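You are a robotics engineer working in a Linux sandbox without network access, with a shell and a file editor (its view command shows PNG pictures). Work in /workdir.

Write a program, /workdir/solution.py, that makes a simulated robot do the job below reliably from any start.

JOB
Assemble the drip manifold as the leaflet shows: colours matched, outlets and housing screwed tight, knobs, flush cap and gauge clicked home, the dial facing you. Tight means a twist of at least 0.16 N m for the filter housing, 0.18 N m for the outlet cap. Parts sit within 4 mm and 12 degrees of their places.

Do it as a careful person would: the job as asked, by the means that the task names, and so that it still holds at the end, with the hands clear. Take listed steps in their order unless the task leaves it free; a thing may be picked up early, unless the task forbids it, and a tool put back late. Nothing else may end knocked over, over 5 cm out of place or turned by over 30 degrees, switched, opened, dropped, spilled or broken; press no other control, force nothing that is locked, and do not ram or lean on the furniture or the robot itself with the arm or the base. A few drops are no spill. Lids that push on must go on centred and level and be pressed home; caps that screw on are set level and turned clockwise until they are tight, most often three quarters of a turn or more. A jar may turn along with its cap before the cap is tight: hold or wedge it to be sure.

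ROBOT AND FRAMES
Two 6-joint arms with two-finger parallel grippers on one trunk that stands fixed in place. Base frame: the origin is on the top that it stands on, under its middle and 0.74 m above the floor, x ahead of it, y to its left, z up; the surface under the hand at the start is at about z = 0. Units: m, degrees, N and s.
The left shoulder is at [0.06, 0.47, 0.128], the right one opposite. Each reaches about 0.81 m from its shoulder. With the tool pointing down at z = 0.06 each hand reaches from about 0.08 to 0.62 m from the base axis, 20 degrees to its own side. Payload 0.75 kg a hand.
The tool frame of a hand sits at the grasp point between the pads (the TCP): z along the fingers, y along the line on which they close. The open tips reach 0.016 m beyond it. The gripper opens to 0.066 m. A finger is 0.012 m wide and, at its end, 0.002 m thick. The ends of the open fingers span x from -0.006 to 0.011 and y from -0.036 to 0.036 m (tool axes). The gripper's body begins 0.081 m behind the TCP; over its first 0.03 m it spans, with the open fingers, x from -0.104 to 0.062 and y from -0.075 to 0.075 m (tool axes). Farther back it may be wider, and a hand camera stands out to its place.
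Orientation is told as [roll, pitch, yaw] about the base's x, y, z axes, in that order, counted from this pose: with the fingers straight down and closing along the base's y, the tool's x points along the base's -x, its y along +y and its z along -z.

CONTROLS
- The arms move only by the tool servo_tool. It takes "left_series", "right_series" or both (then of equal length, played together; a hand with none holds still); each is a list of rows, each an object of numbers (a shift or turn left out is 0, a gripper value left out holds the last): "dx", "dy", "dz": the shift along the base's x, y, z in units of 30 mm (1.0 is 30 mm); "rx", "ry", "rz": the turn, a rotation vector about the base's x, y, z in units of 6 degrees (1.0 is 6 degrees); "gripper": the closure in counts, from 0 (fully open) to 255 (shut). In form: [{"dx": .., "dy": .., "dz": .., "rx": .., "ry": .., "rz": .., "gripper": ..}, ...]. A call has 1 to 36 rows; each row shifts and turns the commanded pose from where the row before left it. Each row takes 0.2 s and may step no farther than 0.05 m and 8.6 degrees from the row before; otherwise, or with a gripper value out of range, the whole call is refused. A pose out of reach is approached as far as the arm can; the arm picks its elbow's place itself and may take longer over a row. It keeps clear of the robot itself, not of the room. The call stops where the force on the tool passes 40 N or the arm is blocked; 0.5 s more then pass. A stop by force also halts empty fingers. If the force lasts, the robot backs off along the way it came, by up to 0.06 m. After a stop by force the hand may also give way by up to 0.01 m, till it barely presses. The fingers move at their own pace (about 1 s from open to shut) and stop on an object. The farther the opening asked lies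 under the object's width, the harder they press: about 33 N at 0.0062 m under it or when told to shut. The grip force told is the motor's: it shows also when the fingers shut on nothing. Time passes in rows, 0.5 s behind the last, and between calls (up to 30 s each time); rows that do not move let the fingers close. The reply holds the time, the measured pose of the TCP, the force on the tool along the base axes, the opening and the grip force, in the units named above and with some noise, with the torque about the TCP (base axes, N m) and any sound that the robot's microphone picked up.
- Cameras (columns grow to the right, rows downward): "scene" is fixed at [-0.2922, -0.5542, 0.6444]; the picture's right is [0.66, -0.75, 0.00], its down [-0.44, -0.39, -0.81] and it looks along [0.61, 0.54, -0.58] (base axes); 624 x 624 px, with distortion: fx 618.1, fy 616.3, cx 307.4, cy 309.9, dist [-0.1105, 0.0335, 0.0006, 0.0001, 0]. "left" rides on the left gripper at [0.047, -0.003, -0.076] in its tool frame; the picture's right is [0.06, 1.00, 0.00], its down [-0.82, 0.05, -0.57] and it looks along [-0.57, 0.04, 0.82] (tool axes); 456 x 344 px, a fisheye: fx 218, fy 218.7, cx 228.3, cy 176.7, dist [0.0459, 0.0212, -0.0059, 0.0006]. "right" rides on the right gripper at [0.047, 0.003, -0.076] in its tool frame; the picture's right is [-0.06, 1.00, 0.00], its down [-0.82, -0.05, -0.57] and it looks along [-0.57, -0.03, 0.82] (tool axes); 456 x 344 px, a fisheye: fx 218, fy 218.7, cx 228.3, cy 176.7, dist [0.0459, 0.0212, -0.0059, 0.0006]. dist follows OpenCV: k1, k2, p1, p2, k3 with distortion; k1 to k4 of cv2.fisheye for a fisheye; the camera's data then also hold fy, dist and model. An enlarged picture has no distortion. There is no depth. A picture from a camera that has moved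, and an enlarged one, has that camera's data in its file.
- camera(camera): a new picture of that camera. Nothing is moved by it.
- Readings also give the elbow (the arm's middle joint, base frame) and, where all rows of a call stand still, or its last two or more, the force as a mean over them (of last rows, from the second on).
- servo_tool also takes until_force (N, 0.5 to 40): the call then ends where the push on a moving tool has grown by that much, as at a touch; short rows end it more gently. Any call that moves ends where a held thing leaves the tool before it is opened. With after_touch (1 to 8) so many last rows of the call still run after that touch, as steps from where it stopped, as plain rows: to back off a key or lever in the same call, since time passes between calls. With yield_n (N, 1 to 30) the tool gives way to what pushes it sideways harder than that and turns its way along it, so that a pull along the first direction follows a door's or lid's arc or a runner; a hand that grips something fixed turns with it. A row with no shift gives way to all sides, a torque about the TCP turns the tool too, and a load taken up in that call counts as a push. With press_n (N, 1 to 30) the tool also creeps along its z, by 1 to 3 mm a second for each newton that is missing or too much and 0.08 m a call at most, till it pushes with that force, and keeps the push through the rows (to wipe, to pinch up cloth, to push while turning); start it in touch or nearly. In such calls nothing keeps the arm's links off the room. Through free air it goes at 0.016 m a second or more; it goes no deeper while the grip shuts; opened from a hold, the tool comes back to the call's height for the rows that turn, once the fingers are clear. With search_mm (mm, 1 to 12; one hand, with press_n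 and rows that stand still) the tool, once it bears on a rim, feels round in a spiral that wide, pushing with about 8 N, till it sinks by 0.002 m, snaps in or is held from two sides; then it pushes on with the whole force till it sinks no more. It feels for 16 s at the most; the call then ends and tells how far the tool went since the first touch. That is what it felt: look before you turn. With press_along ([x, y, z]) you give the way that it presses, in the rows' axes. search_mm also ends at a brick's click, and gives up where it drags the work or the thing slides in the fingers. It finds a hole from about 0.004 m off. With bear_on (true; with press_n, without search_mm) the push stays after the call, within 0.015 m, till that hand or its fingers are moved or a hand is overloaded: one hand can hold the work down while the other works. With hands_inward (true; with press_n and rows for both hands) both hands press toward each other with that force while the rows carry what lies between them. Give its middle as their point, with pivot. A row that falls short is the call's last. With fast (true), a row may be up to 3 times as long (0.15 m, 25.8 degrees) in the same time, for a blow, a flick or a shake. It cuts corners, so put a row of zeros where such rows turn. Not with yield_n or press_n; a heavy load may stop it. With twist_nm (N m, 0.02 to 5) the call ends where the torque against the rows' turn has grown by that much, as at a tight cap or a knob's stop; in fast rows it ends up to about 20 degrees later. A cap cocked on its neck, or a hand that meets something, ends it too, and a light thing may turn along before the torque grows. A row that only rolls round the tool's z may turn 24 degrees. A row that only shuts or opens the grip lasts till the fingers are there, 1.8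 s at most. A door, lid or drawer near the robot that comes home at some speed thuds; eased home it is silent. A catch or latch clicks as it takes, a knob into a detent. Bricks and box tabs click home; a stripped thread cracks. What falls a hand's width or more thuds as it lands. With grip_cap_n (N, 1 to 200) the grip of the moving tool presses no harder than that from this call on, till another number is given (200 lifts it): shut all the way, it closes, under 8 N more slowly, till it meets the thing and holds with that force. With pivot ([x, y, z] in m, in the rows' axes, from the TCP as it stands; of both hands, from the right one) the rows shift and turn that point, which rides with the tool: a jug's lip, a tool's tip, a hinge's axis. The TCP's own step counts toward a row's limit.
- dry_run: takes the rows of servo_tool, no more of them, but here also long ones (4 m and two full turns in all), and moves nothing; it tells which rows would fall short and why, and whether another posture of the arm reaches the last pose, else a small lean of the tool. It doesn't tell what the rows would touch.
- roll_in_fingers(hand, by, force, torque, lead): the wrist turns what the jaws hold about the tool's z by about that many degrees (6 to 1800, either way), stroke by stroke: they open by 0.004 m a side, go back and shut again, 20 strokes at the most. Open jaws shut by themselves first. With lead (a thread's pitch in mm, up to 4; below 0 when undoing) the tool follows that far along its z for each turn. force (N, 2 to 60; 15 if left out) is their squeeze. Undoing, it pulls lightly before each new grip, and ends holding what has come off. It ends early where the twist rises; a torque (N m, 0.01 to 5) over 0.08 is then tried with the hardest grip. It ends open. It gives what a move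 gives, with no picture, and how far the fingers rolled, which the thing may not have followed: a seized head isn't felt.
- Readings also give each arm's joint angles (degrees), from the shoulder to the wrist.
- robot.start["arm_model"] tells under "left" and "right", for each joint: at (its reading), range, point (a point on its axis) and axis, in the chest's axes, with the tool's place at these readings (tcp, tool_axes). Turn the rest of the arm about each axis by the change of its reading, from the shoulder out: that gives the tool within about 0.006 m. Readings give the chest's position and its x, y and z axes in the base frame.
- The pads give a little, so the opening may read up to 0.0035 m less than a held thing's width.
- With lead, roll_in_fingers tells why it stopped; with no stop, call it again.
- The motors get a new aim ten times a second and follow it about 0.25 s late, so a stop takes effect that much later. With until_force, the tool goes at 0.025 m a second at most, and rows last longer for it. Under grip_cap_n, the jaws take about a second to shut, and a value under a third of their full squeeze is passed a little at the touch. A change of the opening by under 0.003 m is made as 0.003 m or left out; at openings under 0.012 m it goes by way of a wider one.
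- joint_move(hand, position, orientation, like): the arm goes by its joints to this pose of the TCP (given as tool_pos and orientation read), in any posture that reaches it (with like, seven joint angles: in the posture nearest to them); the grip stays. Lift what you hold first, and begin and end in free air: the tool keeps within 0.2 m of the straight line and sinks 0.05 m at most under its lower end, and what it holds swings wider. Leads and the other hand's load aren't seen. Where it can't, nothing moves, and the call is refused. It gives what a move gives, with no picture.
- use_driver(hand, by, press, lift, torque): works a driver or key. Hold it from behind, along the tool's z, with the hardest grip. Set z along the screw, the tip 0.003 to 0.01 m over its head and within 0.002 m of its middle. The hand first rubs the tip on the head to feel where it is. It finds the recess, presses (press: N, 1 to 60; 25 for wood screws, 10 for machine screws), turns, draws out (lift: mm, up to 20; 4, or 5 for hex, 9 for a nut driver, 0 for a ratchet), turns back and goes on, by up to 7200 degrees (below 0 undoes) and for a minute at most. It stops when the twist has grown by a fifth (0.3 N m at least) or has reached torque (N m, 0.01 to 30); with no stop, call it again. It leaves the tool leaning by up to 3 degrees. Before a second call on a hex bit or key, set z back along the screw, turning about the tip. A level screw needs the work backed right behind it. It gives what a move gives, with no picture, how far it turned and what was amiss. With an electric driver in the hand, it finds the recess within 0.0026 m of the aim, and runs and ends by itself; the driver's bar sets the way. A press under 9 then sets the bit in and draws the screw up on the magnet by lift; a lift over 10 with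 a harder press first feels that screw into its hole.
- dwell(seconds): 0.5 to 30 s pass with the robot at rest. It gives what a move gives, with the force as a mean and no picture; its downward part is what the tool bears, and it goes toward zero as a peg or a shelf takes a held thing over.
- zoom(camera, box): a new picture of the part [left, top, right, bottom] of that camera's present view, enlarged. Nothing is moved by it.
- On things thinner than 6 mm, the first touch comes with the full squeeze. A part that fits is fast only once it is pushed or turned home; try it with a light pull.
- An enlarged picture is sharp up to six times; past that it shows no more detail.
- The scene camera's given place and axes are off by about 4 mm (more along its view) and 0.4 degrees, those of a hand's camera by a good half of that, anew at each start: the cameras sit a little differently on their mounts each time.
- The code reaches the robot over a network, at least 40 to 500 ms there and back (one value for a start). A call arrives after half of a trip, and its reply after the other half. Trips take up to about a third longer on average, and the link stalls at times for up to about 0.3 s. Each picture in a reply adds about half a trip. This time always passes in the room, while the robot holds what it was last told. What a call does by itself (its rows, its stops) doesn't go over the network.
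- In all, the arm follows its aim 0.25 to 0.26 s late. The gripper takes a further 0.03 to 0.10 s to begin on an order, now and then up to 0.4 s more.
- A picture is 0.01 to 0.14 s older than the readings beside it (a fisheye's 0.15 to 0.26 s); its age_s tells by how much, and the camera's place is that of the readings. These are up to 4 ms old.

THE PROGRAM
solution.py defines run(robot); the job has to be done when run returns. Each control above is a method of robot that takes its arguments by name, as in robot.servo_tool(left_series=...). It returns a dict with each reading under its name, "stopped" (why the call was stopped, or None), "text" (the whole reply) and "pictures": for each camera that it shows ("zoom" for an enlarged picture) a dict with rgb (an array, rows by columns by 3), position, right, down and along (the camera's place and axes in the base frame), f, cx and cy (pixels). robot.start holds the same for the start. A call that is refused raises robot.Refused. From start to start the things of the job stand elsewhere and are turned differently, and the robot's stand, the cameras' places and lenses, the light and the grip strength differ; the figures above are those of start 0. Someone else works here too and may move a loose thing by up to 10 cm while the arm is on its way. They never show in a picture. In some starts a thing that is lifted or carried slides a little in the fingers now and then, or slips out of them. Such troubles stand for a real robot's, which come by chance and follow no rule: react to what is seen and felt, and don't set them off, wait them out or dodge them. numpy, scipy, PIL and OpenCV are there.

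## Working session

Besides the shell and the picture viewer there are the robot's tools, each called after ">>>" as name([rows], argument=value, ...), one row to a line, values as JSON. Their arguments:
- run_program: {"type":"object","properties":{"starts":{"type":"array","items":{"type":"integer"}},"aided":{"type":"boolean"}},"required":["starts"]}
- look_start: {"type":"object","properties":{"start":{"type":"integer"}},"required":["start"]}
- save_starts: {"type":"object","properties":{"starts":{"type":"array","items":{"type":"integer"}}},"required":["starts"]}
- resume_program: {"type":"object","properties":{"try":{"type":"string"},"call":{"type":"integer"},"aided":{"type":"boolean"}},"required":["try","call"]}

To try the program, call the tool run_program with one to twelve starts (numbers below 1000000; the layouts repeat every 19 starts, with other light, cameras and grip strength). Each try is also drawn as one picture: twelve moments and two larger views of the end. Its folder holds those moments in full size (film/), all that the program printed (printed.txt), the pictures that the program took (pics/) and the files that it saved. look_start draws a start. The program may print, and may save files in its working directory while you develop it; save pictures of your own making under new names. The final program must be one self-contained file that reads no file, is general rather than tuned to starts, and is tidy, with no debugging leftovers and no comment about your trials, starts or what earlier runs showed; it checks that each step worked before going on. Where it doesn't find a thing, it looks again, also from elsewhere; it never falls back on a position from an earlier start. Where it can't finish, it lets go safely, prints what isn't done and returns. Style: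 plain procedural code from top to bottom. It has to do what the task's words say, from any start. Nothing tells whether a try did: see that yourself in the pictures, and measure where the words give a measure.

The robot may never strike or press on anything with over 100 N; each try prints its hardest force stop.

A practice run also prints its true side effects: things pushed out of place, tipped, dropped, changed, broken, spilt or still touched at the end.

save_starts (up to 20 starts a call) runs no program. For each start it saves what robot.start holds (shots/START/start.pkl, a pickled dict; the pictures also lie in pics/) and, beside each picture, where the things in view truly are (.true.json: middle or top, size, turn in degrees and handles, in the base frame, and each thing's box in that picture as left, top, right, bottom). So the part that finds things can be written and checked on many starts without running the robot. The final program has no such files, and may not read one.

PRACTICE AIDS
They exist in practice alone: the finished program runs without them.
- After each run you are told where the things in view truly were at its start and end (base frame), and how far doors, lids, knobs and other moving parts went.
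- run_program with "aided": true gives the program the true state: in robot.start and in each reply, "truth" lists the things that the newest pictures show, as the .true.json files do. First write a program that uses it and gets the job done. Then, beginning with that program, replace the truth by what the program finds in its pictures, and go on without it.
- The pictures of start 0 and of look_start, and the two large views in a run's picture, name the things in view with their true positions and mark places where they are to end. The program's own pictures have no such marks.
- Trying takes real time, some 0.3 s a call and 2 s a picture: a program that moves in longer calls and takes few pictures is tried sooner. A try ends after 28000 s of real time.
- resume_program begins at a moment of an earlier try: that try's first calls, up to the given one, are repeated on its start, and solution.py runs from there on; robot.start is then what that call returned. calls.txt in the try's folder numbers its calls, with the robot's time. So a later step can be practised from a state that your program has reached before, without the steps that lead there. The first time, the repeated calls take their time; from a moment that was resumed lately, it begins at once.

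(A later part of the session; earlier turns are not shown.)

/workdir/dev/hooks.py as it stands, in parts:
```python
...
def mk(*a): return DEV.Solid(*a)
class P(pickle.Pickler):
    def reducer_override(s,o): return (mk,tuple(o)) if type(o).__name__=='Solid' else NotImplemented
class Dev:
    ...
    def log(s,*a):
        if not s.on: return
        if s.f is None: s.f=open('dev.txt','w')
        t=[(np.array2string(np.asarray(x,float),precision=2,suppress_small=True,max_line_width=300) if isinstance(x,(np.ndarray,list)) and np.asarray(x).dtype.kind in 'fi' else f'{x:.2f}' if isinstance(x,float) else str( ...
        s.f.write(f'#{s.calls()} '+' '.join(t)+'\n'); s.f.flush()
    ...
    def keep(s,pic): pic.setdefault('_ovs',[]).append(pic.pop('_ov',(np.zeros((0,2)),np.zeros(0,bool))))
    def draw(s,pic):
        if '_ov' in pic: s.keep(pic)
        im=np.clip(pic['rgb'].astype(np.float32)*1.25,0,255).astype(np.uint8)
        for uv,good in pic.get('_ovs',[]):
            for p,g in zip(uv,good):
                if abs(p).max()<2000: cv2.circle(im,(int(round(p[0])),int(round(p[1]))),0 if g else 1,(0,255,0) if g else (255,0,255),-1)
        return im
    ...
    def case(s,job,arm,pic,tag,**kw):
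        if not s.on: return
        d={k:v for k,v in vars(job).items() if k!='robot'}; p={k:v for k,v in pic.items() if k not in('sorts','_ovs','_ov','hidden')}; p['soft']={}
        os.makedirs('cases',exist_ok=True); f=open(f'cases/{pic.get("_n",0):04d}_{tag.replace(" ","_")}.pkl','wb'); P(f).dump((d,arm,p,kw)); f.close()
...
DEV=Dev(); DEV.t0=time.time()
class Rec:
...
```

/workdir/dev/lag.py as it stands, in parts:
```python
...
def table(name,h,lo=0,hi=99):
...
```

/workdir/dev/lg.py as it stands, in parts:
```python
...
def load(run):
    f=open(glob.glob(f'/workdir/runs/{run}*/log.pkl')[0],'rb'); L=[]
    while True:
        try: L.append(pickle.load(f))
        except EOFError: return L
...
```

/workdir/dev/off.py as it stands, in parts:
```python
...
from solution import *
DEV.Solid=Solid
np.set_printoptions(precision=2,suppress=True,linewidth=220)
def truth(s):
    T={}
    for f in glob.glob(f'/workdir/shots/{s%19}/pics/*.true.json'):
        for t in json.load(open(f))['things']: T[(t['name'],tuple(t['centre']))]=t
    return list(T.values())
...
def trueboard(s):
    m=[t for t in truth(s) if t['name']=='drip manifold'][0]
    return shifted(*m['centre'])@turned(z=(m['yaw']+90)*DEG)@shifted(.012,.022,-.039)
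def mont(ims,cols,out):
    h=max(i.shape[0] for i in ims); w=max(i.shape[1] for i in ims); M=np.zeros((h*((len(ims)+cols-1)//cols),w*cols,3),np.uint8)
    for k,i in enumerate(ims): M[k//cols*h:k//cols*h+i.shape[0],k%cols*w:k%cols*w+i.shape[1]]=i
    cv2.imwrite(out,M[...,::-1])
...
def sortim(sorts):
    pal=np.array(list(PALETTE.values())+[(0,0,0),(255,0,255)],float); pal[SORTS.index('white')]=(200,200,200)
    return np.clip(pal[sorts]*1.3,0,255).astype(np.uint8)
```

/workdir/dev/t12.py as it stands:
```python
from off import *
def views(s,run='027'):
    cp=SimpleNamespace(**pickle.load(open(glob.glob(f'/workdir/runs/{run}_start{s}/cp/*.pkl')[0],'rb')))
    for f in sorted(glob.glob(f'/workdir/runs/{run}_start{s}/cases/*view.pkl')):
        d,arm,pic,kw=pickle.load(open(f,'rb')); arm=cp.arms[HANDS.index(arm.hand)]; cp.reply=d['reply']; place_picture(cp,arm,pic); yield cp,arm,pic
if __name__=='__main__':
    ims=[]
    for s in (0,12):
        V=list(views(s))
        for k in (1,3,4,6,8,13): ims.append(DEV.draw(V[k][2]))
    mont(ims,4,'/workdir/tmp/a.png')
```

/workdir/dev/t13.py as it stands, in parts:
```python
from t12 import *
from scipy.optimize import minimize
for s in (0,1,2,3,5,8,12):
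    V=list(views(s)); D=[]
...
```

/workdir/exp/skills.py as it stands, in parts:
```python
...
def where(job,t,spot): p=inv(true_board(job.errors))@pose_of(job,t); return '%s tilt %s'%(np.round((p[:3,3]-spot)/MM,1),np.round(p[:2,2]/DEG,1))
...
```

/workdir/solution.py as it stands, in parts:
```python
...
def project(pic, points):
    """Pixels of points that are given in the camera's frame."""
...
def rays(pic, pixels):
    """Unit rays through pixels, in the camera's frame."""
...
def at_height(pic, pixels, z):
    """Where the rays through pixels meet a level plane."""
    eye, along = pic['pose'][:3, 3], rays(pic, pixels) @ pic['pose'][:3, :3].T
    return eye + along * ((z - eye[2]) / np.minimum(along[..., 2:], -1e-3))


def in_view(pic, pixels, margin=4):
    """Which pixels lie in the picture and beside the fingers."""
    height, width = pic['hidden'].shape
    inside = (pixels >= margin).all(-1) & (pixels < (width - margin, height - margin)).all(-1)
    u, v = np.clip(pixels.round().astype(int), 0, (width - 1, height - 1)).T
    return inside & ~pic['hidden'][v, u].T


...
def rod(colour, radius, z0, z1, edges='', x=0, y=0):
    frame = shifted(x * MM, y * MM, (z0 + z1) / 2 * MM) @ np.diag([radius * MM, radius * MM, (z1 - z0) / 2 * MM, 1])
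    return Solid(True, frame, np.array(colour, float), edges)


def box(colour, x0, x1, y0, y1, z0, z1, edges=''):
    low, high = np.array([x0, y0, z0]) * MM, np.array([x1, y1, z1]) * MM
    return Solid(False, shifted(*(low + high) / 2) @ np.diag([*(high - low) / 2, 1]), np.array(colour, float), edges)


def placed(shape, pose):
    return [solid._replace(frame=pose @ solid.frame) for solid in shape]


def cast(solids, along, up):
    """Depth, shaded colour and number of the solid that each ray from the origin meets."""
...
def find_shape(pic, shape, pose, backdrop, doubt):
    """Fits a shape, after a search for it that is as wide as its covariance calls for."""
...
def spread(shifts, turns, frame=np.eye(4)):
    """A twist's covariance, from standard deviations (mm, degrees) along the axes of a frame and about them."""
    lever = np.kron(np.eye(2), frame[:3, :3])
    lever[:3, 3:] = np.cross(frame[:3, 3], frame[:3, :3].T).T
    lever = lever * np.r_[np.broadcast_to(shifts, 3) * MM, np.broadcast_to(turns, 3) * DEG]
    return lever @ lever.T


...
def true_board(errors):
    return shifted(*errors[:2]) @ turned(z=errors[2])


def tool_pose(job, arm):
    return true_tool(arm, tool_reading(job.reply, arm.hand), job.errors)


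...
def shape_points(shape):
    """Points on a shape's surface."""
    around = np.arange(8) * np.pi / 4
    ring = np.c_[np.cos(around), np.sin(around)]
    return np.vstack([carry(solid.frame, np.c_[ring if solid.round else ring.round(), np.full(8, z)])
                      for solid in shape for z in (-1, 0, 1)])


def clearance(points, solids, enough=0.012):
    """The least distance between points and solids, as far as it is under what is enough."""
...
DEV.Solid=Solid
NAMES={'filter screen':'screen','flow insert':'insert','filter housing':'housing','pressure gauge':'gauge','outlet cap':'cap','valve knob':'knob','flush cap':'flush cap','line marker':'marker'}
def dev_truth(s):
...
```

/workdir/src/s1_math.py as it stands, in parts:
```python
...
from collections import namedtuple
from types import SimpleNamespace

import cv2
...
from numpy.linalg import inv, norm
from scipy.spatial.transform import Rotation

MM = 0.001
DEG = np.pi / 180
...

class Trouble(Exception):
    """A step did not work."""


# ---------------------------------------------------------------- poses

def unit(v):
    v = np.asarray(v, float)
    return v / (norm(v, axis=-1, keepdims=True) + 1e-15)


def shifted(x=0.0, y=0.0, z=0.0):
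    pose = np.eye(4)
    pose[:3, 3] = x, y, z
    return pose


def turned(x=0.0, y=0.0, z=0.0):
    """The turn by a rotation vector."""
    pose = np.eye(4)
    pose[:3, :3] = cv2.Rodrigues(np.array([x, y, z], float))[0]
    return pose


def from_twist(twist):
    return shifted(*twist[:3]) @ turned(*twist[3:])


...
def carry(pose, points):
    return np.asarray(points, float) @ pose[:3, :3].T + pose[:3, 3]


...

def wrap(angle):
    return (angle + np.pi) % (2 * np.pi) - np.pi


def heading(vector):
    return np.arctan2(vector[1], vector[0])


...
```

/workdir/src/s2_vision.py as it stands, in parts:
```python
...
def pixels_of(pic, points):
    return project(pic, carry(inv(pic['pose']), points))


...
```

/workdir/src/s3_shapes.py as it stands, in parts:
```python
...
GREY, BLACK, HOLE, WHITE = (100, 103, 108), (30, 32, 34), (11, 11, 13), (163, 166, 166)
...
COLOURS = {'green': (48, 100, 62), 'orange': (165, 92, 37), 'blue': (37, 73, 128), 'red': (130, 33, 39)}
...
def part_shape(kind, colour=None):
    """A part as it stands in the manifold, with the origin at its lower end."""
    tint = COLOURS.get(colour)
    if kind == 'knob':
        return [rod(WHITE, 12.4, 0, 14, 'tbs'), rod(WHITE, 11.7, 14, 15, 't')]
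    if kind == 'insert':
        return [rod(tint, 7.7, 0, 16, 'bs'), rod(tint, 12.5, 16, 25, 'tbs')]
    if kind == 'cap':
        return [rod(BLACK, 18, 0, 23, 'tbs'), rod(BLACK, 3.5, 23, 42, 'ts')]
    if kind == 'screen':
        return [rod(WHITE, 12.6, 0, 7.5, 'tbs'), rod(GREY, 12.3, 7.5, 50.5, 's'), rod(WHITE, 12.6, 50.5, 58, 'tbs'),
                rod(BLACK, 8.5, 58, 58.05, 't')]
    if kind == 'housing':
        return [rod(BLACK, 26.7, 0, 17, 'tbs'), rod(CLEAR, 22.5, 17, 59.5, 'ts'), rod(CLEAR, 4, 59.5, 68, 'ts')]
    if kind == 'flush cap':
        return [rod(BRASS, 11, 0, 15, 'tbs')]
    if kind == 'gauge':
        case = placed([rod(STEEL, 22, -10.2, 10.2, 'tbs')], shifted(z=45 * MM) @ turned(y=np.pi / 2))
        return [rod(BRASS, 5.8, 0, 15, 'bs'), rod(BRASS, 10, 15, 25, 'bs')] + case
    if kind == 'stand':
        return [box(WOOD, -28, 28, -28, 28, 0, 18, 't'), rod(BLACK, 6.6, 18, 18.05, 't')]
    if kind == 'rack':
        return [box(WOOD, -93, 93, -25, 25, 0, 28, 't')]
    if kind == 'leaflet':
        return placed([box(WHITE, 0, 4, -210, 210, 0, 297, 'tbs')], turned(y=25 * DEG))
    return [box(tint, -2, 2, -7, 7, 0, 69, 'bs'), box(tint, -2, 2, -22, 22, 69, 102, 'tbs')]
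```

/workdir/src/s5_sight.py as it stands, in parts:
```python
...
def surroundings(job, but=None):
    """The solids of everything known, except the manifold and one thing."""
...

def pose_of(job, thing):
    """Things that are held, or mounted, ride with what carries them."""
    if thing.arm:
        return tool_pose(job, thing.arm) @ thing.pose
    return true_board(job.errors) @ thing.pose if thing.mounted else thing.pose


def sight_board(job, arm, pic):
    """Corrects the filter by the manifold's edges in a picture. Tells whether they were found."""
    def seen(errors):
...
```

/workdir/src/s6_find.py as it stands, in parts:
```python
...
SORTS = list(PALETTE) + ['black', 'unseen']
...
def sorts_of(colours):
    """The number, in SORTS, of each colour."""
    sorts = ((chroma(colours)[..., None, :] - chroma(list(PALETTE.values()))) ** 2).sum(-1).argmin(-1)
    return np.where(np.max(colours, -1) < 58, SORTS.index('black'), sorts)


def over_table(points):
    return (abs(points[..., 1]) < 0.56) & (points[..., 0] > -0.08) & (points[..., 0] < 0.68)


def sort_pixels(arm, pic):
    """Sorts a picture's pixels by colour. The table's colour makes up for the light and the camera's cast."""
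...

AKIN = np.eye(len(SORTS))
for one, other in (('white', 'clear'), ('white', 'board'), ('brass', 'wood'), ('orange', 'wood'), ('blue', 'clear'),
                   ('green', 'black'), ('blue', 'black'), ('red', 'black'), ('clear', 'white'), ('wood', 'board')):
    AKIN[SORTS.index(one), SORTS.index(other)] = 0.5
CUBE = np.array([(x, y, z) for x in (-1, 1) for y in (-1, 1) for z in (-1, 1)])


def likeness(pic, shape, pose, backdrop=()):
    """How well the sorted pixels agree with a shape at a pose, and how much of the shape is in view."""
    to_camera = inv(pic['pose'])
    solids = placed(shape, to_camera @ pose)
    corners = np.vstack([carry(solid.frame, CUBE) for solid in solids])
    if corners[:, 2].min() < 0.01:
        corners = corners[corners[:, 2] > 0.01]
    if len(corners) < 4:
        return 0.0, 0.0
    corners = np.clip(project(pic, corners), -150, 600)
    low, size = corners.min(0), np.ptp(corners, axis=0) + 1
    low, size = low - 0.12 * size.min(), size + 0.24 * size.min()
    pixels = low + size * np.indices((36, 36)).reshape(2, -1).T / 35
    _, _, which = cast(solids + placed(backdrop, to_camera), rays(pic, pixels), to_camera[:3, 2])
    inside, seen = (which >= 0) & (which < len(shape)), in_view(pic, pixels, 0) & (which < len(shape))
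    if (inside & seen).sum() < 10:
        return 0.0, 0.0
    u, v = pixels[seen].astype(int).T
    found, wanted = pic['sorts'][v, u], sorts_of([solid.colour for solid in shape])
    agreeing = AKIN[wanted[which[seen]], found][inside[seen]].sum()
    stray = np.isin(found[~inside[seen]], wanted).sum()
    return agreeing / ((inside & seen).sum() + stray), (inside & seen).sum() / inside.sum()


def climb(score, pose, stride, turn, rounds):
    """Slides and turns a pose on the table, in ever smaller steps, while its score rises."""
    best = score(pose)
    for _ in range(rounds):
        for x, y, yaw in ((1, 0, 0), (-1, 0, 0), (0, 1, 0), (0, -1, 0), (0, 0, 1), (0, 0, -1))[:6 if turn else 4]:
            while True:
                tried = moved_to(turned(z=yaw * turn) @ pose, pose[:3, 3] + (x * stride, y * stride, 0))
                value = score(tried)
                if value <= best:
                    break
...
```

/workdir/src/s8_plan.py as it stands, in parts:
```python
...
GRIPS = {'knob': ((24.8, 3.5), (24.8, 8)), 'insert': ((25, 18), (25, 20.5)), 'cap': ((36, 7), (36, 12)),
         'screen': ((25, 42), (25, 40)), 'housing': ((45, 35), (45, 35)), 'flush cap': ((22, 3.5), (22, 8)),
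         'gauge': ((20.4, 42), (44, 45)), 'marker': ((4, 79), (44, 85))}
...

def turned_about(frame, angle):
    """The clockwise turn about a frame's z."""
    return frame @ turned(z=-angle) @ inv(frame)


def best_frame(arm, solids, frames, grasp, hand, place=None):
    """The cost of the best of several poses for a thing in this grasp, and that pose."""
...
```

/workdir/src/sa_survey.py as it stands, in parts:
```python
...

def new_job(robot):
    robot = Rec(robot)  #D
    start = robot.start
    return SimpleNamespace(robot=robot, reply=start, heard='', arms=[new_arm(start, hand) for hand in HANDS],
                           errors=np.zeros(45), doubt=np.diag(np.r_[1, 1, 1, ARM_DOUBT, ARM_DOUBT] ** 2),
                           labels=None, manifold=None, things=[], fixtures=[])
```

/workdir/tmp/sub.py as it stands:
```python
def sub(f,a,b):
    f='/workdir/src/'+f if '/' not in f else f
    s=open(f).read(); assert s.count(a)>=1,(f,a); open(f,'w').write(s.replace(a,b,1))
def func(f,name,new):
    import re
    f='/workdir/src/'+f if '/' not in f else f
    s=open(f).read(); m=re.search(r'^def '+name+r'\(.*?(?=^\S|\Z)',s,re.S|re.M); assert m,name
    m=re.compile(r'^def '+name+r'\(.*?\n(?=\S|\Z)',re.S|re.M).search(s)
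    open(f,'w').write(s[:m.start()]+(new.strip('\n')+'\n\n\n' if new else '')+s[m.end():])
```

View /workdir/tmp/a.png

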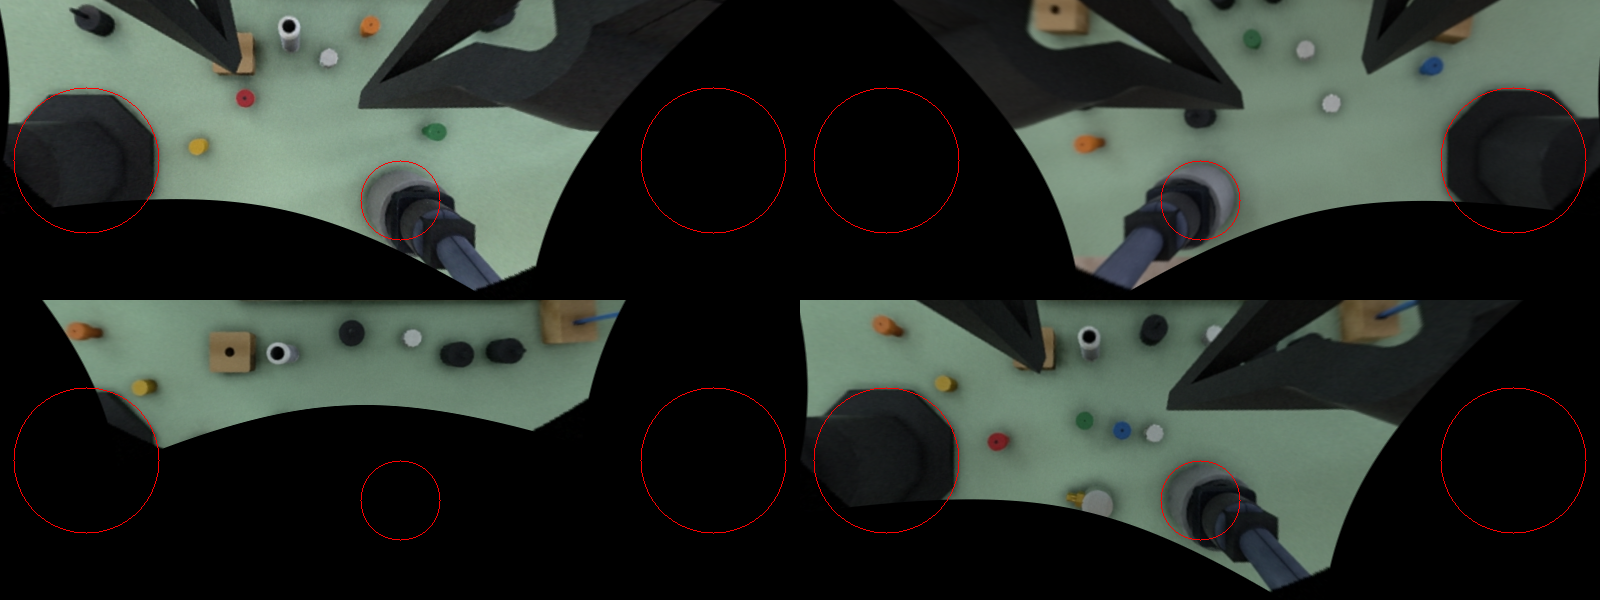

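```bash
cd /workdir && python - <<'E'
import sys; sys.path.insert(0,'/workdir/tmp')
from sub import *
s=open('src/s6_find.py').read()
head=s[:s.index('AKIN = np.eye')]
open('src/s6_find.py','w').write(head+'''AKIN = np.eye(len(SORTS))
for one, other in (('white', 'clear'), ('white', 'board'), ('brass', 'wood'), ('orange', 'wood'), ('blue', 'clear'),
                   ('green', 'black'), ('blue', 'black'), ('red', 'black'), ('clear', 'white'), ('wood', 'board'),
                   ('red', 'wood'), ('red', 'orange'), ('wood', 'orange'), ('wood', 'brass')):
    AKIN[SORTS.index(one), SORTS.index(other)] = 0.6
CUBE = np.array([(x, y, z) for x in (-1, 1) for y in (-1, 1) for z in (-1, 1)])


def likeness(pic, shape, pose):
    """How well the sorted pixels agree with a shape at a pose, and how much of the shape is in view."""
    solids = placed(shape, inv(pic['pose']) @ pose)
    corners = np.vstack([carry(solid.frame, CUBE) for solid in solids])
    if corners[:, 2].min() < 0.01:
        return 0.0, 0.0
    corners = np.clip(project(pic, corners), -200, 650)
    low, size = corners.min(0), np.ptp(corners, axis=0) + 1
    low, size = low - 0.12 * size.min(), size + 0.24 * size.min()
    pixels = low + size * np.indices((30, 30)).reshape(2, -1).T / 29
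    seen = in_view(pic, pixels, 0)
    if seen.sum() < 50:
        return 0.0, 0.0
    which = cast(solids, rays(pic, pixels), np.zeros(3))[2]
    inside = which[seen] >= 0
    if inside.sum() < 10:
        return 0.0, 0.0
    u, v = np.minimum(pixels[seen].round().astype(int), np.array(pic['sorts'].shape[::-1]) - 1).T
    found, wanted = pic['sorts'][v, u], sorts_of([solid.colour for solid in shape])
    agreeing = AKIN[wanted[which[seen]], found][inside].sum()
    stray = (found[~inside, None] == wanted).any(1).sum()
    return agreeing / (inside.sum() + stray), inside.sum() / (which >= 0).sum()


def resting(shape, pose):
    """The pose, raised or lowered until the shape just touches the table."""
    lows = [solid.frame[2, 3] - abs(solid.frame[2, 2]) - (norm if solid.round else np.sum)(abs(solid.frame[2, :2]))
            for solid in placed(shape, pose)]
    return shifted(z=-min(lows)) @ pose


# For each kind of thing: the colours that it is sought by, and the tilts in which it can rest, the usual one first.
KINDS = {'knob': (['white'], (0, 90)), 'insert': (list(COLOURS), (0, 75, 180)), 'cap': (['black'], (0, 90)),
         'screen': (['white', 'clear'], (0, 90)), 'housing': (['clear', 'white'], (96, 0)),
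         'flush cap': (['brass'], (0, 90)), 'gauge': (['brass'], (-90,)), 'marker': (list(COLOURS), (90,)),
         'stand': (['wood'], (0,)), 'rack': (['wood'], (0,))}
ROUND = ('knob', 'insert', 'cap', 'screen', 'housing', 'flush cap')


def new_thing(kind, colour, pose, base=None):
    """A thing's pose is told from the arm that holds it, else from the base that it sits in, else from the robot."""
    return Thing(kind=kind, colour=colour, shape=part_shape(kind, colour), pose=pose, arm=None, base=base, trust=1.0)


class Thing(SimpleNamespace):
    __eq__ = object.__eq__


def is_loose(thing):
    return not (thing.arm or thing.base)


def is_upright(pose):
    return pose[2, 2] > 0.9


def is_on_end(thing):
    return thing.kind in ROUND and abs(thing.pose[2, 2]) > 0.9


def middle_of(job, thing):
    points = shape_points(thing.shape)
    return carry(pose_of(job, thing), (points.min(0) + points.max(0)) / 2)


def guesses_for(pic, sort, pixel, area):
    """Things, in each way that they can rest, whose parts of that colour would show as this patch."""
    for kind, (sought_by, tilts) in KINDS.items():
        if sort not in sought_by:
            continue
        colour = sort if sort in COLOURS else None
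        shape = part_shape(kind, colour)
        own = [solid for solid in shape if SORTS[sorts_of(solid.colour)] in sought_by]
        sizes = np.array([np.sort(norm(solid.frame[:3, :3], axis=0))[1:].prod() * 4 for solid in own])
        middle = np.average([solid.frame[:3, 3] for solid in own], axis=0, weights=sizes)
        for tilt in tilts:
            yaws = range(0, 180, 20) if sort == 'wood' else [0] if tilt in (0, 180) else range(0, 360, 30)
            poses = [resting(shape, turned(z=yaw * DEG) @ turned(y=tilt * DEG)) for yaw in yaws]
            spot = at_height(pic, pixel, carry(poses[0], middle)[2])
            if 0.25 < area * (norm(spot - pic['pose'][:3, 3]) / pic['f']) ** 2 / sizes.sum() < 2.6:
                poses = [shifted(*spot - carry(pose, middle)) @ pose for pose in poses]
                yield new_thing(kind, colour, max(poses, key=lambda pose: likeness(pic, shape, pose)[0]))


def climb(job, pic, thing):
    """Slides and turns a thing on the table, in ever smaller steps, while its likeness grows."""
    best, steps = likeness(pic, thing.shape, thing.pose)[0], np.vstack([np.eye(3), -np.eye(3)])
    for size in (1, 0.5, 0.25):
        for x, y, yaw in steps[steps[:, 2] == 0] if is_on_end(thing) else steps:
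            move = shifted(4 * MM * size * x, 4 * MM * size * y) @ turned_about(shifted(*middle_of(job, thing)),
                                                                                10 * DEG * size * yaw)
            for _ in range(4):
                value = likeness(pic, thing.shape, move @ thing.pose)[0]
                if value <= best:
                    break
                best, thing.pose = value, move @ thing.pose
    return best


def blot_out(pic, solids, margin):
    """Marks as unseen what some solids cover."""
    grid = np.indices(pic['sorts'].shape)[::-1, 1::3, 1::3]
    if 'rays' not in pic:
        pic['rays'] = rays(pic, grid.reshape(2, -1).T)
    covered = cast(placed(solids, inv(pic['pose'])), pic['rays'], np.zeros(3))[2] >= 0
    covered = cv2.resize(covered.reshape(grid.shape[1:]).astype(np.uint8), pic['sorts'].shape[::-1])
    pic['hidden'] = pic['hidden'] | (cv2.dilate(covered, np.ones((2 * margin + 1,) * 2, np.uint8)) > 0)


def bare_table(job, arm, pic):
    """A picture's sorted pixels, with everything marked as unseen that can't be a loose thing."""
    pic = dict(pic, sorts=sort_pixels(arm, pic))
    pixels = np.moveaxis(np.indices(pic['sorts'].shape)[::-1], 0, -1)
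    pic['hidden'] = cv2.dilate(pic['hidden'].astype(np.uint8), np.ones((13, 13), np.uint8)) > 0
    pic['hidden'] |= ~over_table(at_height(pic, pixels, 0.01))
    seated = [solid for thing in job.things if not is_loose(thing) for solid in placed(thing.shape, pose_of(job, thing))]
    blot_out(pic, placed(job.manifold, true_board(job.errors)) + job.fixtures + seated, 4)
    return pic


def candidates_in(job, pic):
    """Things that the coloured patches of a picture may be."""
    found = []
    for sort in ('wood', 'brass', 'black', 'white', 'clear', *COLOURS):
        mask = ((pic['sorts'] == SORTS.index(sort)) & ~pic['hidden']).astype(np.uint8)
        _, _, stats, centres = cv2.connectedComponentsWithStats(cv2.morphologyEx(mask, cv2.MORPH_OPEN, np.ones((3, 3))))
        for area, centre in zip(stats[1:, cv2.CC_STAT_AREA], centres[1:]):
            guesses = [(likeness(pic, guess.shape, guess.pose)[0], guess) for guess in guesses_for(pic, sort, centre, area)]
            found += [guess for value, guess in sorted(guesses, key=lambda pair: -pair[0])[:4] if value > 0.25]
    for guess in found:
        climb(job, pic, guess)
    return found


def trust_in(job, pic, thing):
    """A thing's likeness, weighed by how closely and fully it is seen, by its size and by how usual its tilt is."""
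    value, seen = likeness(pic, thing.shape, thing.pose)
    grain = norm(middle_of(job, thing) - pic['pose'][:3, 3]) / pic['f'] / MM
    usual = abs(thing.pose[2, 2] - np.cos(KINDS[thing.kind][1][0] * DEG)) < 0.3
    size = norm(np.ptp(shape_points(thing.shape), axis=0))
    if value < 0.45 or seen < 0.6:
        return 0.0
    return value + 0.12 * usual + 0.15 * np.log(size / 0.035) - 0.4 * (1 - seen) - 0.15 * max(grain - 0.5, 0)


def overlap(job, one, other):
    """Whether two things would have to be in the same space."""
    return any(clearance(np.vstack([carry(a.pose, shape_points(a.shape)), middle_of(job, a)]),
                         placed(b.shape, b.pose)) < -0.004 for a, b in ((one, other), (other, one)))


def scan(job, arm, pic):
    """Brings the list of loose things up to date with a picture."""
    pic = bare_table(job, arm, pic)
    doubted = []
    for thing in [thing for thing in job.things if is_loose(thing)]:
        if likeness(pic, thing.shape, thing.pose)[1] > 0.6:
            again = new_thing(thing.kind, thing.colour, thing.pose)
            if climb(job, pic, again) > 0.6 and thing.trust > max(0.7, trust_in(job, pic, again) - 0.1):
                blot_out(pic, placed(again.shape, again.pose), 2)
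            else:
                doubted.append((thing, again))
    found, accepted = candidates_in(job, pic) + [again for _, again in doubted], []
    while found:
        for guess in found:
            guess.trust = trust_in(job, pic, guess)
        found = sorted([guess for guess in found if guess.trust > 0.4], key=lambda guess: guess.trust)
        if found:
            accepted.append(found.pop())
            blot_out(pic, placed(accepted[-1].shape, accepted[-1].pose), 2)
            found = [guess for guess in found if not overlap(job, guess, accepted[-1])]
    for thing, again in doubted:
        value, seen = likeness(pic, again.shape, again.pose)
        if value < 0.25 and seen > 0.6 and thing.kind not in ('stand', 'rack'):
            DEV.log('gone', thing.kind, thing.pose[:3, 3])  #D
            job.things.remove(thing)
    for guess in accepted:
        take_in(job, guess)


def take_in(job, guess):
    """Adds a finding to the known things, unless a better one stands against it."""
    rivals = [thing for thing in job.things if is_loose(thing) and overlap(job, thing, guess)]
    if any(thing.trust > guess.trust for thing in rivals):
        return
    same = [thing for thing in rivals if (thing.kind, thing.colour) == (guess.kind, guess.colour)][:1]
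    job.things = [thing for thing in job.things if thing not in rivals or thing in same]
    if same:
        same[0].pose, same[0].trust = guess.pose, guess.trust
    else:
        job.things.append(guess)


def refine(job, pic, thing, shift=3.0):
    """Lays a resting thing's edges on the picture's. Tells how well they match."""
    pose = pose_of(job, thing)
    level = inv(pose) @ shifted(*middle_of(job, thing))
    doubt = spread((shift, shift, 1.5), (0.7, 0.7, 0.01 if is_on_end(thing) else 6), level)
    fit = find_shape(pic, thing.shape, pose, surroundings(job, thing) + placed(job.manifold, true_board(job.errors)), doubt)
    DEV.keep(pic)  #D
    if fit.match > 0.3:
        thing.pose = thing.pose @ from_twist(fit.twist)
    return fit.match
''')
sub('s6_find.py','''class Thing(SimpleNamespace):
    __eq__ = object.__eq__


''','')
sub('s1_math.py','''class Trouble(Exception):
    """A step did not work."""
''','''class Trouble(Exception):
    """A step did not work."""


class Record:
    """Named values."""

    def __init__(self, **values):
        vars(self).update(values)
''')
import glob
for f in glob.glob('src/*.py'):
    s=open(f).read().replace('from types import SimpleNamespace\n','').replace('SimpleNamespace','Record').replace('return Thing(','return Record('); open(f,'w').write(s)
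func('s8_plan.py','turned_about','')
sub('s1_math.py','def wrap(','''def turned_about(frame, angle):
    """The turn about a frame's z that looks clockwise from above."""
    return frame @ turned(z=-angle) @ inv(frame)


def wrap(''')
func('s5_sight.py','pose_of','''
def pose_of(job, thing):
    """Things that are held, or that sit in something, ride with what carries them."""
    if thing is job.board:
        return true_board(job.errors)
    if thing.arm:
        return tool_pose(job, thing.arm) @ thing.pose
    return pose_of(job, thing.base) @ thing.pose if thing.base else thing.pose
''')
sub('s3_shapes.py','''    if kind == 'leaflet':
        return placed([box(WHITE, 0, 4, -210, 210, 0, 297, 'tbs')], turned(y=25 * DEG))
''','')
sub('sa_survey.py','labels=None, manifold=None,','labels=None, manifold=None, board=Record(),')
sub('sa_survey.py','def new_job(','''def find_leaflet(job, views):
    """The leaflet behind the manifold: the leaning sheet that best covers the white pixels and none of the table's."""
    eyes, along, white = [], [], []
    for arm, pic in views:
        pixels = np.indices(pic['hidden'].shape)[::-1, ::5, ::5].reshape(2, -1).T
        sorts, spots = sort_pixels(arm, pic)[pixels[:, 1], pixels[:, 0]], at_height(pic, pixels, 0)
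        telling = (sorts == SORTS.index('white')) & (abs(spots[:, 1]) < 0.5) & (spots[:, 0] < 0.8)
        telling = (telling | (sorts == SORTS.index('table'))) & (spots[:, 0] > job.errors[0] + 0.075)
        along.append(spots[telling] - pic['pose'][:3, 3])
        eyes.append(np.tile(pic['pose'][:3, 3], (telling.sum(), 1)))
        white.append(sorts[telling] == SORTS.index('white'))
    eyes, along, white = np.vstack(eyes), np.vstack(along), np.concatenate(white)

    def sheet(values):
        x, y, yaw, tilt = values * (0.01, 0.01, DEG, 3 * DEG)
        return true_board(job.errors) @ shifted(0.12 + x, y - 0.05) @ turned(z=yaw) @ turned(y=30 * DEG + tilt)

    def misfit(values):
        back = inv(sheet(values))
        eye, ray = carry(back, eyes), along @ back[:3, :3].T
        hit = eye - ray * (eye[:, :1] / np.maximum(ray[:, :1], 1e-6))
        inside = np.minimum(0.213 - abs(hit[:, 1]), 0.15 - abs(hit[:, 2] - 0.15))
        return np.tanh(inside / 0.003) @ np.where(white, -1, 1) + values @ values

    pose = sheet(minimize(misfit, np.zeros(4), method='Powell', options={'xtol': 0.02}).x)
    DEV.log('leaflet', pose[:3, 3], np.arccos(pose[2, 2]) / DEG)  #D
    prop = placed([box(WHITE, 50, 250, -220, 220, 0, 60)], shifted(*pose[:3, 3]) @ turned(z=heading(pose[:, 0])))
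    return placed([box(WHITE, -3, 5, -220, 220, 0, 300)], pose) + prop


def own_parts(job):
    """The robot's post and the feet of its arms."""
    post = [rod(GREY, 54, 0, 50), rod(BLACK, 44, 50, 125)]
    post += placed([rod(BLACK, 26, 0, 400)], shifted(z=0.1) @ turned(y=-20 * DEG))
    return post + [solid for arm in job.arms
                   for solid in placed([rod(BLACK, 110, 0, 25), rod(BLACK, 75, 25, 170)], shifted(*arm.shoulder[:2]))]


def new_job(''')
sub('s1_math.py','from scipy.spatial','from scipy.optimize import minimize\nfrom scipy.spatial')
sub('../workdir/dev/hooks.py','return (mk,tuple(o)) if type(o).__name__==\'Solid\' else NotImplemented','''return (mk,tuple(o)) if type(o).__name__=='Solid' else (mr,(),vars(o)) if type(o).__name__=='Record' else NotImplemented''')
sub('../workdir/dev/hooks.py','class P(','def mr(): return DEV.Record()\nclass P(')
sub('../workdir/dev/hooks.py',"not in('sorts',","not in('rays','sorts',")
sub('../workdir/dev/off.py','DEV.Solid=Solid','DEV.Solid=Solid; DEV.Record=Record; from types import SimpleNamespace')
E
cat > exp/common.py <<'E'
import pickle, json, glob, os
DEV.Solid=Solid; DEV.Record=Record
def dev_start(): return int(os.getcwd().split('start')[-1].split('_')[0])
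def dev_resume(robot,run,call):
    job=Record(**pickle.load(open(glob.glob(f'/workdir/runs/{run:03d}_start{dev_start()}/cp/{call}.pkl')[0],'rb'))); job.robot=Rec(robot,call); return job
E
python build.py dev solution.py exp/common.py
cat > dev/t14.py <<'E'
from t12 import *
N={'filter screen':'screen','flow insert':'insert','filter housing':'housing','pressure gauge':'gauge','outlet cap':'cap','valve knob':'knob','flush cap':'flush cap'}
import collections
def report(s,job):
    tr=[t for t in truth(s) if t['name'] in N]; T=trueboard(s)@inv(true_board(job.errors)); out=[]; E=[]
    for t in tr:
        L=[(norm(carry(T,middle_of(job,x))[:2]-t['centre'][:2]),k) for k,x in enumerate(job.things)]; d,k=min(L); x=job.things[k]
        if d>.012 or x.kind!=N[t['name']] or abs(np.arccos(x.pose[2,2])/DEG-t.get('tilt',0))>15: out.append(f"BAD {N[t['name']]} {t['centre'][:2]} nearest {x.kind} d={d*1e3:.0f} tilt {np.arccos(x.pose[2,2])/DEG:.0f} {x.trust:.2f}")
        else: E.append(d*1e3)
    C=collections.Counter(x.kind for x in job.things); want=dict(knob=4,insert=4,cap=4,screen=1,housing=1,gauge=1,stand=1,rack=1,marker=0); want['flush cap']=1
    for k in want:
        if C[k]!=want[k] and not(k=='marker' and C[k]==4): out.append(f'COUNT {k}: '+' '.join(f'{x.colour or ""}{x.pose[:2,3].round(2)}/{np.arccos(x.pose[2,2])/DEG:.0f}/{x.trust:.2f}' for x in job.things if x.kind==k))
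    print(s,'err mm mean %.1f max %.1f'%(np.mean(E),max(E)),'min trust %.2f'%min(x.trust for x in job.things),'|',' ; '.join(out))
if __name__=='__main__':
  for s in map(int,sys.argv[1:]):
    V=list(views(s)); job=V[0][0]; job.board=Record(); job.things=[]; t0=time.time()
    job.fixtures=own_parts(job)+find_leaflet(job,[(a,p) for _,a,p in V]); t1=time.time()
    for _,arm,pic in V: scan(job,arm,pic)
    print('t %.1f %.1f'%(t1-t0,time.time()-t1),end=' '); report(s,job)
E
cd dev; (python t14.py 0 1 2 3 4 > ../tmp/o1 2>&1 & python t14.py 5 7 8 10 12 > ../tmp/o2 2>&1; wait; cat ../tmp/o1 ../tmp/o2 | cut -c1-700)
```

```text
t 1.2 6.1 0 err mm mean 2.3 max 4.8 min trust 0.52 | COUNT insert: orange[0.25 0.05]/0/0.93 blue[ 0.17 -0.15]/0/0.89 red[0.15 0.23]/0/0.80 red[0.15 0.23]/0/0.92 green[ 0.1  -0.04]/0/0.84 blue[ 0.29 -0.36]/0/0.52 ; COUNT cap: [ 0.27 -0.13]/0/0.98 [0.35 0.38]/0/0.84 [0.35 0.37]/0/1.03 [0.26 0.44]/0/1.01 [ 0.16 -0.03]/0/0.96 ; COUNT marker: red[ 0.51 -0.29]/90/0.78
t 1.3 7.6 1 err mm mean 3.0 max 5.2 min trust 0.52 | BAD gauge [0.537, 0.303] nearest knob d=10 tilt 0 0.64 ; COUNT knob: [ 0.26 -0.15]/0/0.90 [ 0.22 -0.4 ]/0/0.92 [ 0.21 -0.09]/0/0.90 [0.54 0.29]/0/0.64 [ 0.05 -0.09]/0/0.84 [0.55 0.32]/0/0.52 ; COUNT insert: red[0.27 0.1 ]/0/0.92 blue[0.17 0.06]/0/0.89 green[0.42 0.23]/0/0.95 orange[0.51 0.39]/0/0.67 orange[0.51 0.39]/0/0.94 orange[ 0.55 -0.45]/0/0.62 ; COUNT cap: [0.28 0.04]/0/1.07 [ 0.26 -0.3 ]/0/0.72 [0.16 0.16]/0/1.00 [ 0.26 -0.3 ]/0/0.87 [ 0.26 -0.31]/0/1.00 [0.14 0.  ]/0/0.78 ; COUNT gauge:  ; COUNT marker: red[ 0.49 -0.48]/90/0.69 orange[ 0.49 -0.42]/90/0.66 blue[ 0.33 -0.36]/90/0.74 red[ 0.52 -0.51]/90/0.58 orange[ 0.63 -0.53]/90/0.
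t 0.9 7.5 2 err mm mean 1.7 max 3.6 min trust 0.45 | COUNT insert: orange[0.32 0.04]/0/0.92 green[ 0.29 -0.13]/0/0.88 red[0.2  0.25]/0/0.94 blue[ 0.13 -0.27]/0/0.86 orange[ 0.52 -0.34]/0/0.74 blue[ 0.36 -0.35]/0/0.72 ; COUNT cap: [ 0.26 -0.25]/0/0.84 [0.24 0.36]/0/0.99 [0.12 0.19]/0/0.87 [0.12 0.19]/0/0.98 [ 0.43 -0.27]/0/0.81 [0.55 0.33]/0/0.45 [ 0.26 -0.25]/0/0.95 [ 0.43 -0.27]/0/0.97 ; COUNT stand: [0.27 0.19]/0/1.02 [ 0.44 -0.36]/0/0.87 [ 0.32 -0.35]/0/0.85 ; COUNT rack:  ; COUNT marker: red[ 0.52 -0.36]/90/0.77 red[ 0.49 -0.44]/90/0.67 orange[ 0.49 -0.38]/90/0.60
t 0.9 5.9 3 err mm mean 2.1 max 4.2 min trust 0.43 | BAD screen [0.196, 0.237] nearest knob d=2 tilt 0 0.57 ; COUNT knob: [0.27 0.1 ]/0/0.94 [0.2  0.23]/0/0.57 [ 0.56 -0.38]/0/0.90 [ 0.21 -0.01]/0/0.95 [ 0.2  -0.08]/0/0.87 ; COUNT insert: blue[ 0.31 -0.03]/0/0.95 green[ 0.3 -0.1]/0/0.89 red[ 0.24 -0.25]/0/0.79 orange[0.36 0.29]/0/0.93 orange[0.36 0.29]/0/0.43 green[ 0.3 -0.1]/0/1.00 red[ 0.24 -0.26]/0/0.97 ; COUNT cap: [ 0.3  -0.21]/0/0.92 [0.28 0.29]/0/0.89 [ 0.48 -0.31]/0/0.66 [0.09 0.29]/0/0.82 [0.28 0.29]/0/1.02 [0.09 0.29]/0/0.99 [ 0.48 -0.31]/0/0.91 [ 0.48 -0.31]/0/1.04 ; COUNT marker: orange[ 0.38 -0.34]/90/0.61
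t 1.0 6.9 4 err mm mean 1.4 max 8.8 min trust 0.48 | COUNT insert: blue[ 0.32 -0.23]/0/0.89 green[0.36 0.25]/0/0.70 red[0.08 0.06]/0/0.62 orange[ 0.24 -0.02]/0/0.93 green[0.36 0.25]/0/0.90 red[0.08 0.06]/0/0.90 orange[ 0.47 -0.38]/0/0.67 ; COUNT stand: [0.27 0.2 ]/0/1.04 [ 0.44 -0.37]/0/0.92 [ 0.33 -0.35]/0/0.90 ; COUNT rack:  ; COUNT marker: orange[ 0.46 -0.39]/90/0.74 blue[ 0.31 -0.34]/90/0.62 red[ 0.49 -0.48]/90/0.62 orange[ 0.59 -0.5 ]/90/0.58 green[ 0.45 -0.47]/90/0.48
t 1.2 7.3 5 err mm mean 1.7 max 3.6 min trust 0.43 | COUNT knob: [0.27 0.17]/0/0.92 [ 0.29 -0.07]/0/0.92 [0.23 0.06]/0/0.87 [ 0.23 -0.02]/0/0.96 [0.23 0.06]/90/0.61 ; COUNT insert: green[0.16 0.15]/0/0.86 blue[ 0.23 -0.1 ]/0/0.92 orange[0.5  0.33]/0/0.71 orange[0.5  0.33]/0/0.95 red[ 0.14 -0.11]/0/0.81 red[ 0.5 -0.3]/0/0.62 ; COUNT cap: [0.35 0.34]/0/0.85 [0.09 0.11]/0/0.91 [ 0.22 -0.3 ]/0/1.03 [0.35 0.34]/0/1.05 [0.06 0.31]/0/0.99 [ 0.22 -0.3 ]/0/0.84 ; COUNT marker: orange[ 0.48 -0.33]/90/0.65 blue[ 0.33 -0.29]/90/0.70 red[ 0.61 -0.35]/90/0.66 orange[ 0.62 -0.44]/90/0.53 orange[ 0.59 -0.29]/90/0.43
t 2.1 7.2 7 err mm mean 2.4 max 5.1 min trust 0.51 | COUNT knob: [0.27 0.01]/0/0.92 [ 0.21 -0.02]/0/0.96 [ 0.2  -0.33]/0/0.94 [0.44 0.35]/0/0.62 [ 0.5 -0.3]/0/0.96 ; COUNT insert: blue[ 0.4  -0.31]/0/0.71 red[0.15 0.03]/0/0.76 green[ 0.19 -0.1 ]/0/0.81 orange[0.1  0.31]/0/0.74 blue[ 0.4  -0.31]/0/0.95 green[ 0.19 -0.1 ]/0/0.96 ; COUNT cap: [ 0.27 -0.08]/0/0.97 [ 0.3  -0.28]/0/0.84 [0.11 0.13]/0/0.88 [ 0.11 -0.12]/0/0.96 [ 0.31 -0.29]/0/0.95 ; COUNT marker: orange[ 0.56 -0.48]/90/0.74 red[ 0.62 -0.44]/90/0.72 blue[ 0.43 -0.47]/90/0.69 green[ 0.51 -0.48]/90/0.60 orange[ 0.64 -0.51]/90/0.59 blue[ 0.49 -0.49]/90/0.67 red[ 0.62 -0.52]/90/0.51
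t 0.9 6.2 8 err mm mean 2.6 max 4.4 min trust 0.55 | COUNT insert: green[0.12 0.17]/0/0.85 blue[0.1  0.12]/0/0.84 red[0.09 0.29]/0/0.79 orange[0.25 0.45]/0/0.90 blue[0.11 0.12]/0/0.97 blue[ 0.29 -0.29]/0/0.55 red[ 0.43 -0.24]/0/0.66 ; COUNT cap: [0.25 0.07]/0/1.03 [ 0.22 -0.14]/0/0.97 [0.35 0.35]/0/0.85 [ 0.22 -0.08]/0/1.02 [0.36 0.35]/0/1.04
t 1.0 5.4 10 err mm mean 1.5 max 3.8 min trust 0.55 | COUNT insert: green[0.33 0.02]/0/0.98 red[0.24 0.03]/0/0.94 blue[0.21 0.11]/0/0.94 orange[0.1 0.2]/0/0.85 red[ 0.41 -0.36]/0/0.62 green[ 0.36 -0.38]/0/0.55 ; COUNT cap: [0.31 0.13]/0/1.00 [ 0.28 -0.08]/0/0.96 [ 0.32 -0.24]/0/0.92 [ 0.1  -0.08]/0/0.89 [ 0.32 -0.24]/0/1.03 ; COUNT marker: orange[ 0.42 -0.29]/90/0.60
t 0.9 7.1 12 err mm mean 2.6 max 4.3 min trust 0.46 | COUNT knob: [ 0.22 -0.16]/0/0.94 [0.51 0.23]/0/0.63 [ 0.43 -0.46]/0/0.92 [ 0.59 -0.35]/0/0.91 [ 0.14 -0.19]/0/0.95 [ 0.22 -0.16]/90/0.59 ; COUNT insert: red[ 0.32 -0.24]/0/0.83 green[ 0.23 -0.08]/0/0.81 blue[ 0.19 -0.34]/0/0.62 blue[ 0.19 -0.33]/0/0.74 green[ 0.23 -0.08]/0/0.91 orange[0.09 0.15]/0/0.94 blue[ 0.2  -0.34]/0/0.85 blue[ 0.25 -0.36]/0/0.46 blue[ 0.28 -0.45]/0/0.56 ; COUNT marker: orange[ 0.41 -0.4 ]/90/0.69 green[ 0.32 -0.43]/90/0.49
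```

```bash
cd /workdir/dev && cat > t15.py <<'E'
from t14 import *
ims=[]
for name in ('filter screen','pressure gauge'):
  for s in (1,3,7,12,4,10):
    V=list(views(s)); job=V[0][0]; T=true_board(job.errors)@inv(trueboard(s)); P=carry(T,[t for t in truth(s) if t['name']==name][0]['centre']); n=0
    for _,arm,pic in sorted(V,key=lambda v:norm(v[2]['pose'][:3,3]-P)):
        q=pixels_of(pic,P[None])
        if in_view(pic,q,22)[0] and n<2:
            n+=1; u,v=q[0].astype(int); c=lambda im:cv2.resize(im[max(0,v-32):v+32,max(0,u-32):u+32],(150,150),interpolation=0); ims+=[c(DEV.draw(pic)),c(sortim(sort_pixels(arm,pic)))]
    ims+=[ims[0]*0]*(4-2*n)
mont(ims,12,'/workdir/tmp/a.png')
E
python t15.py
```

```text
(no output)
```

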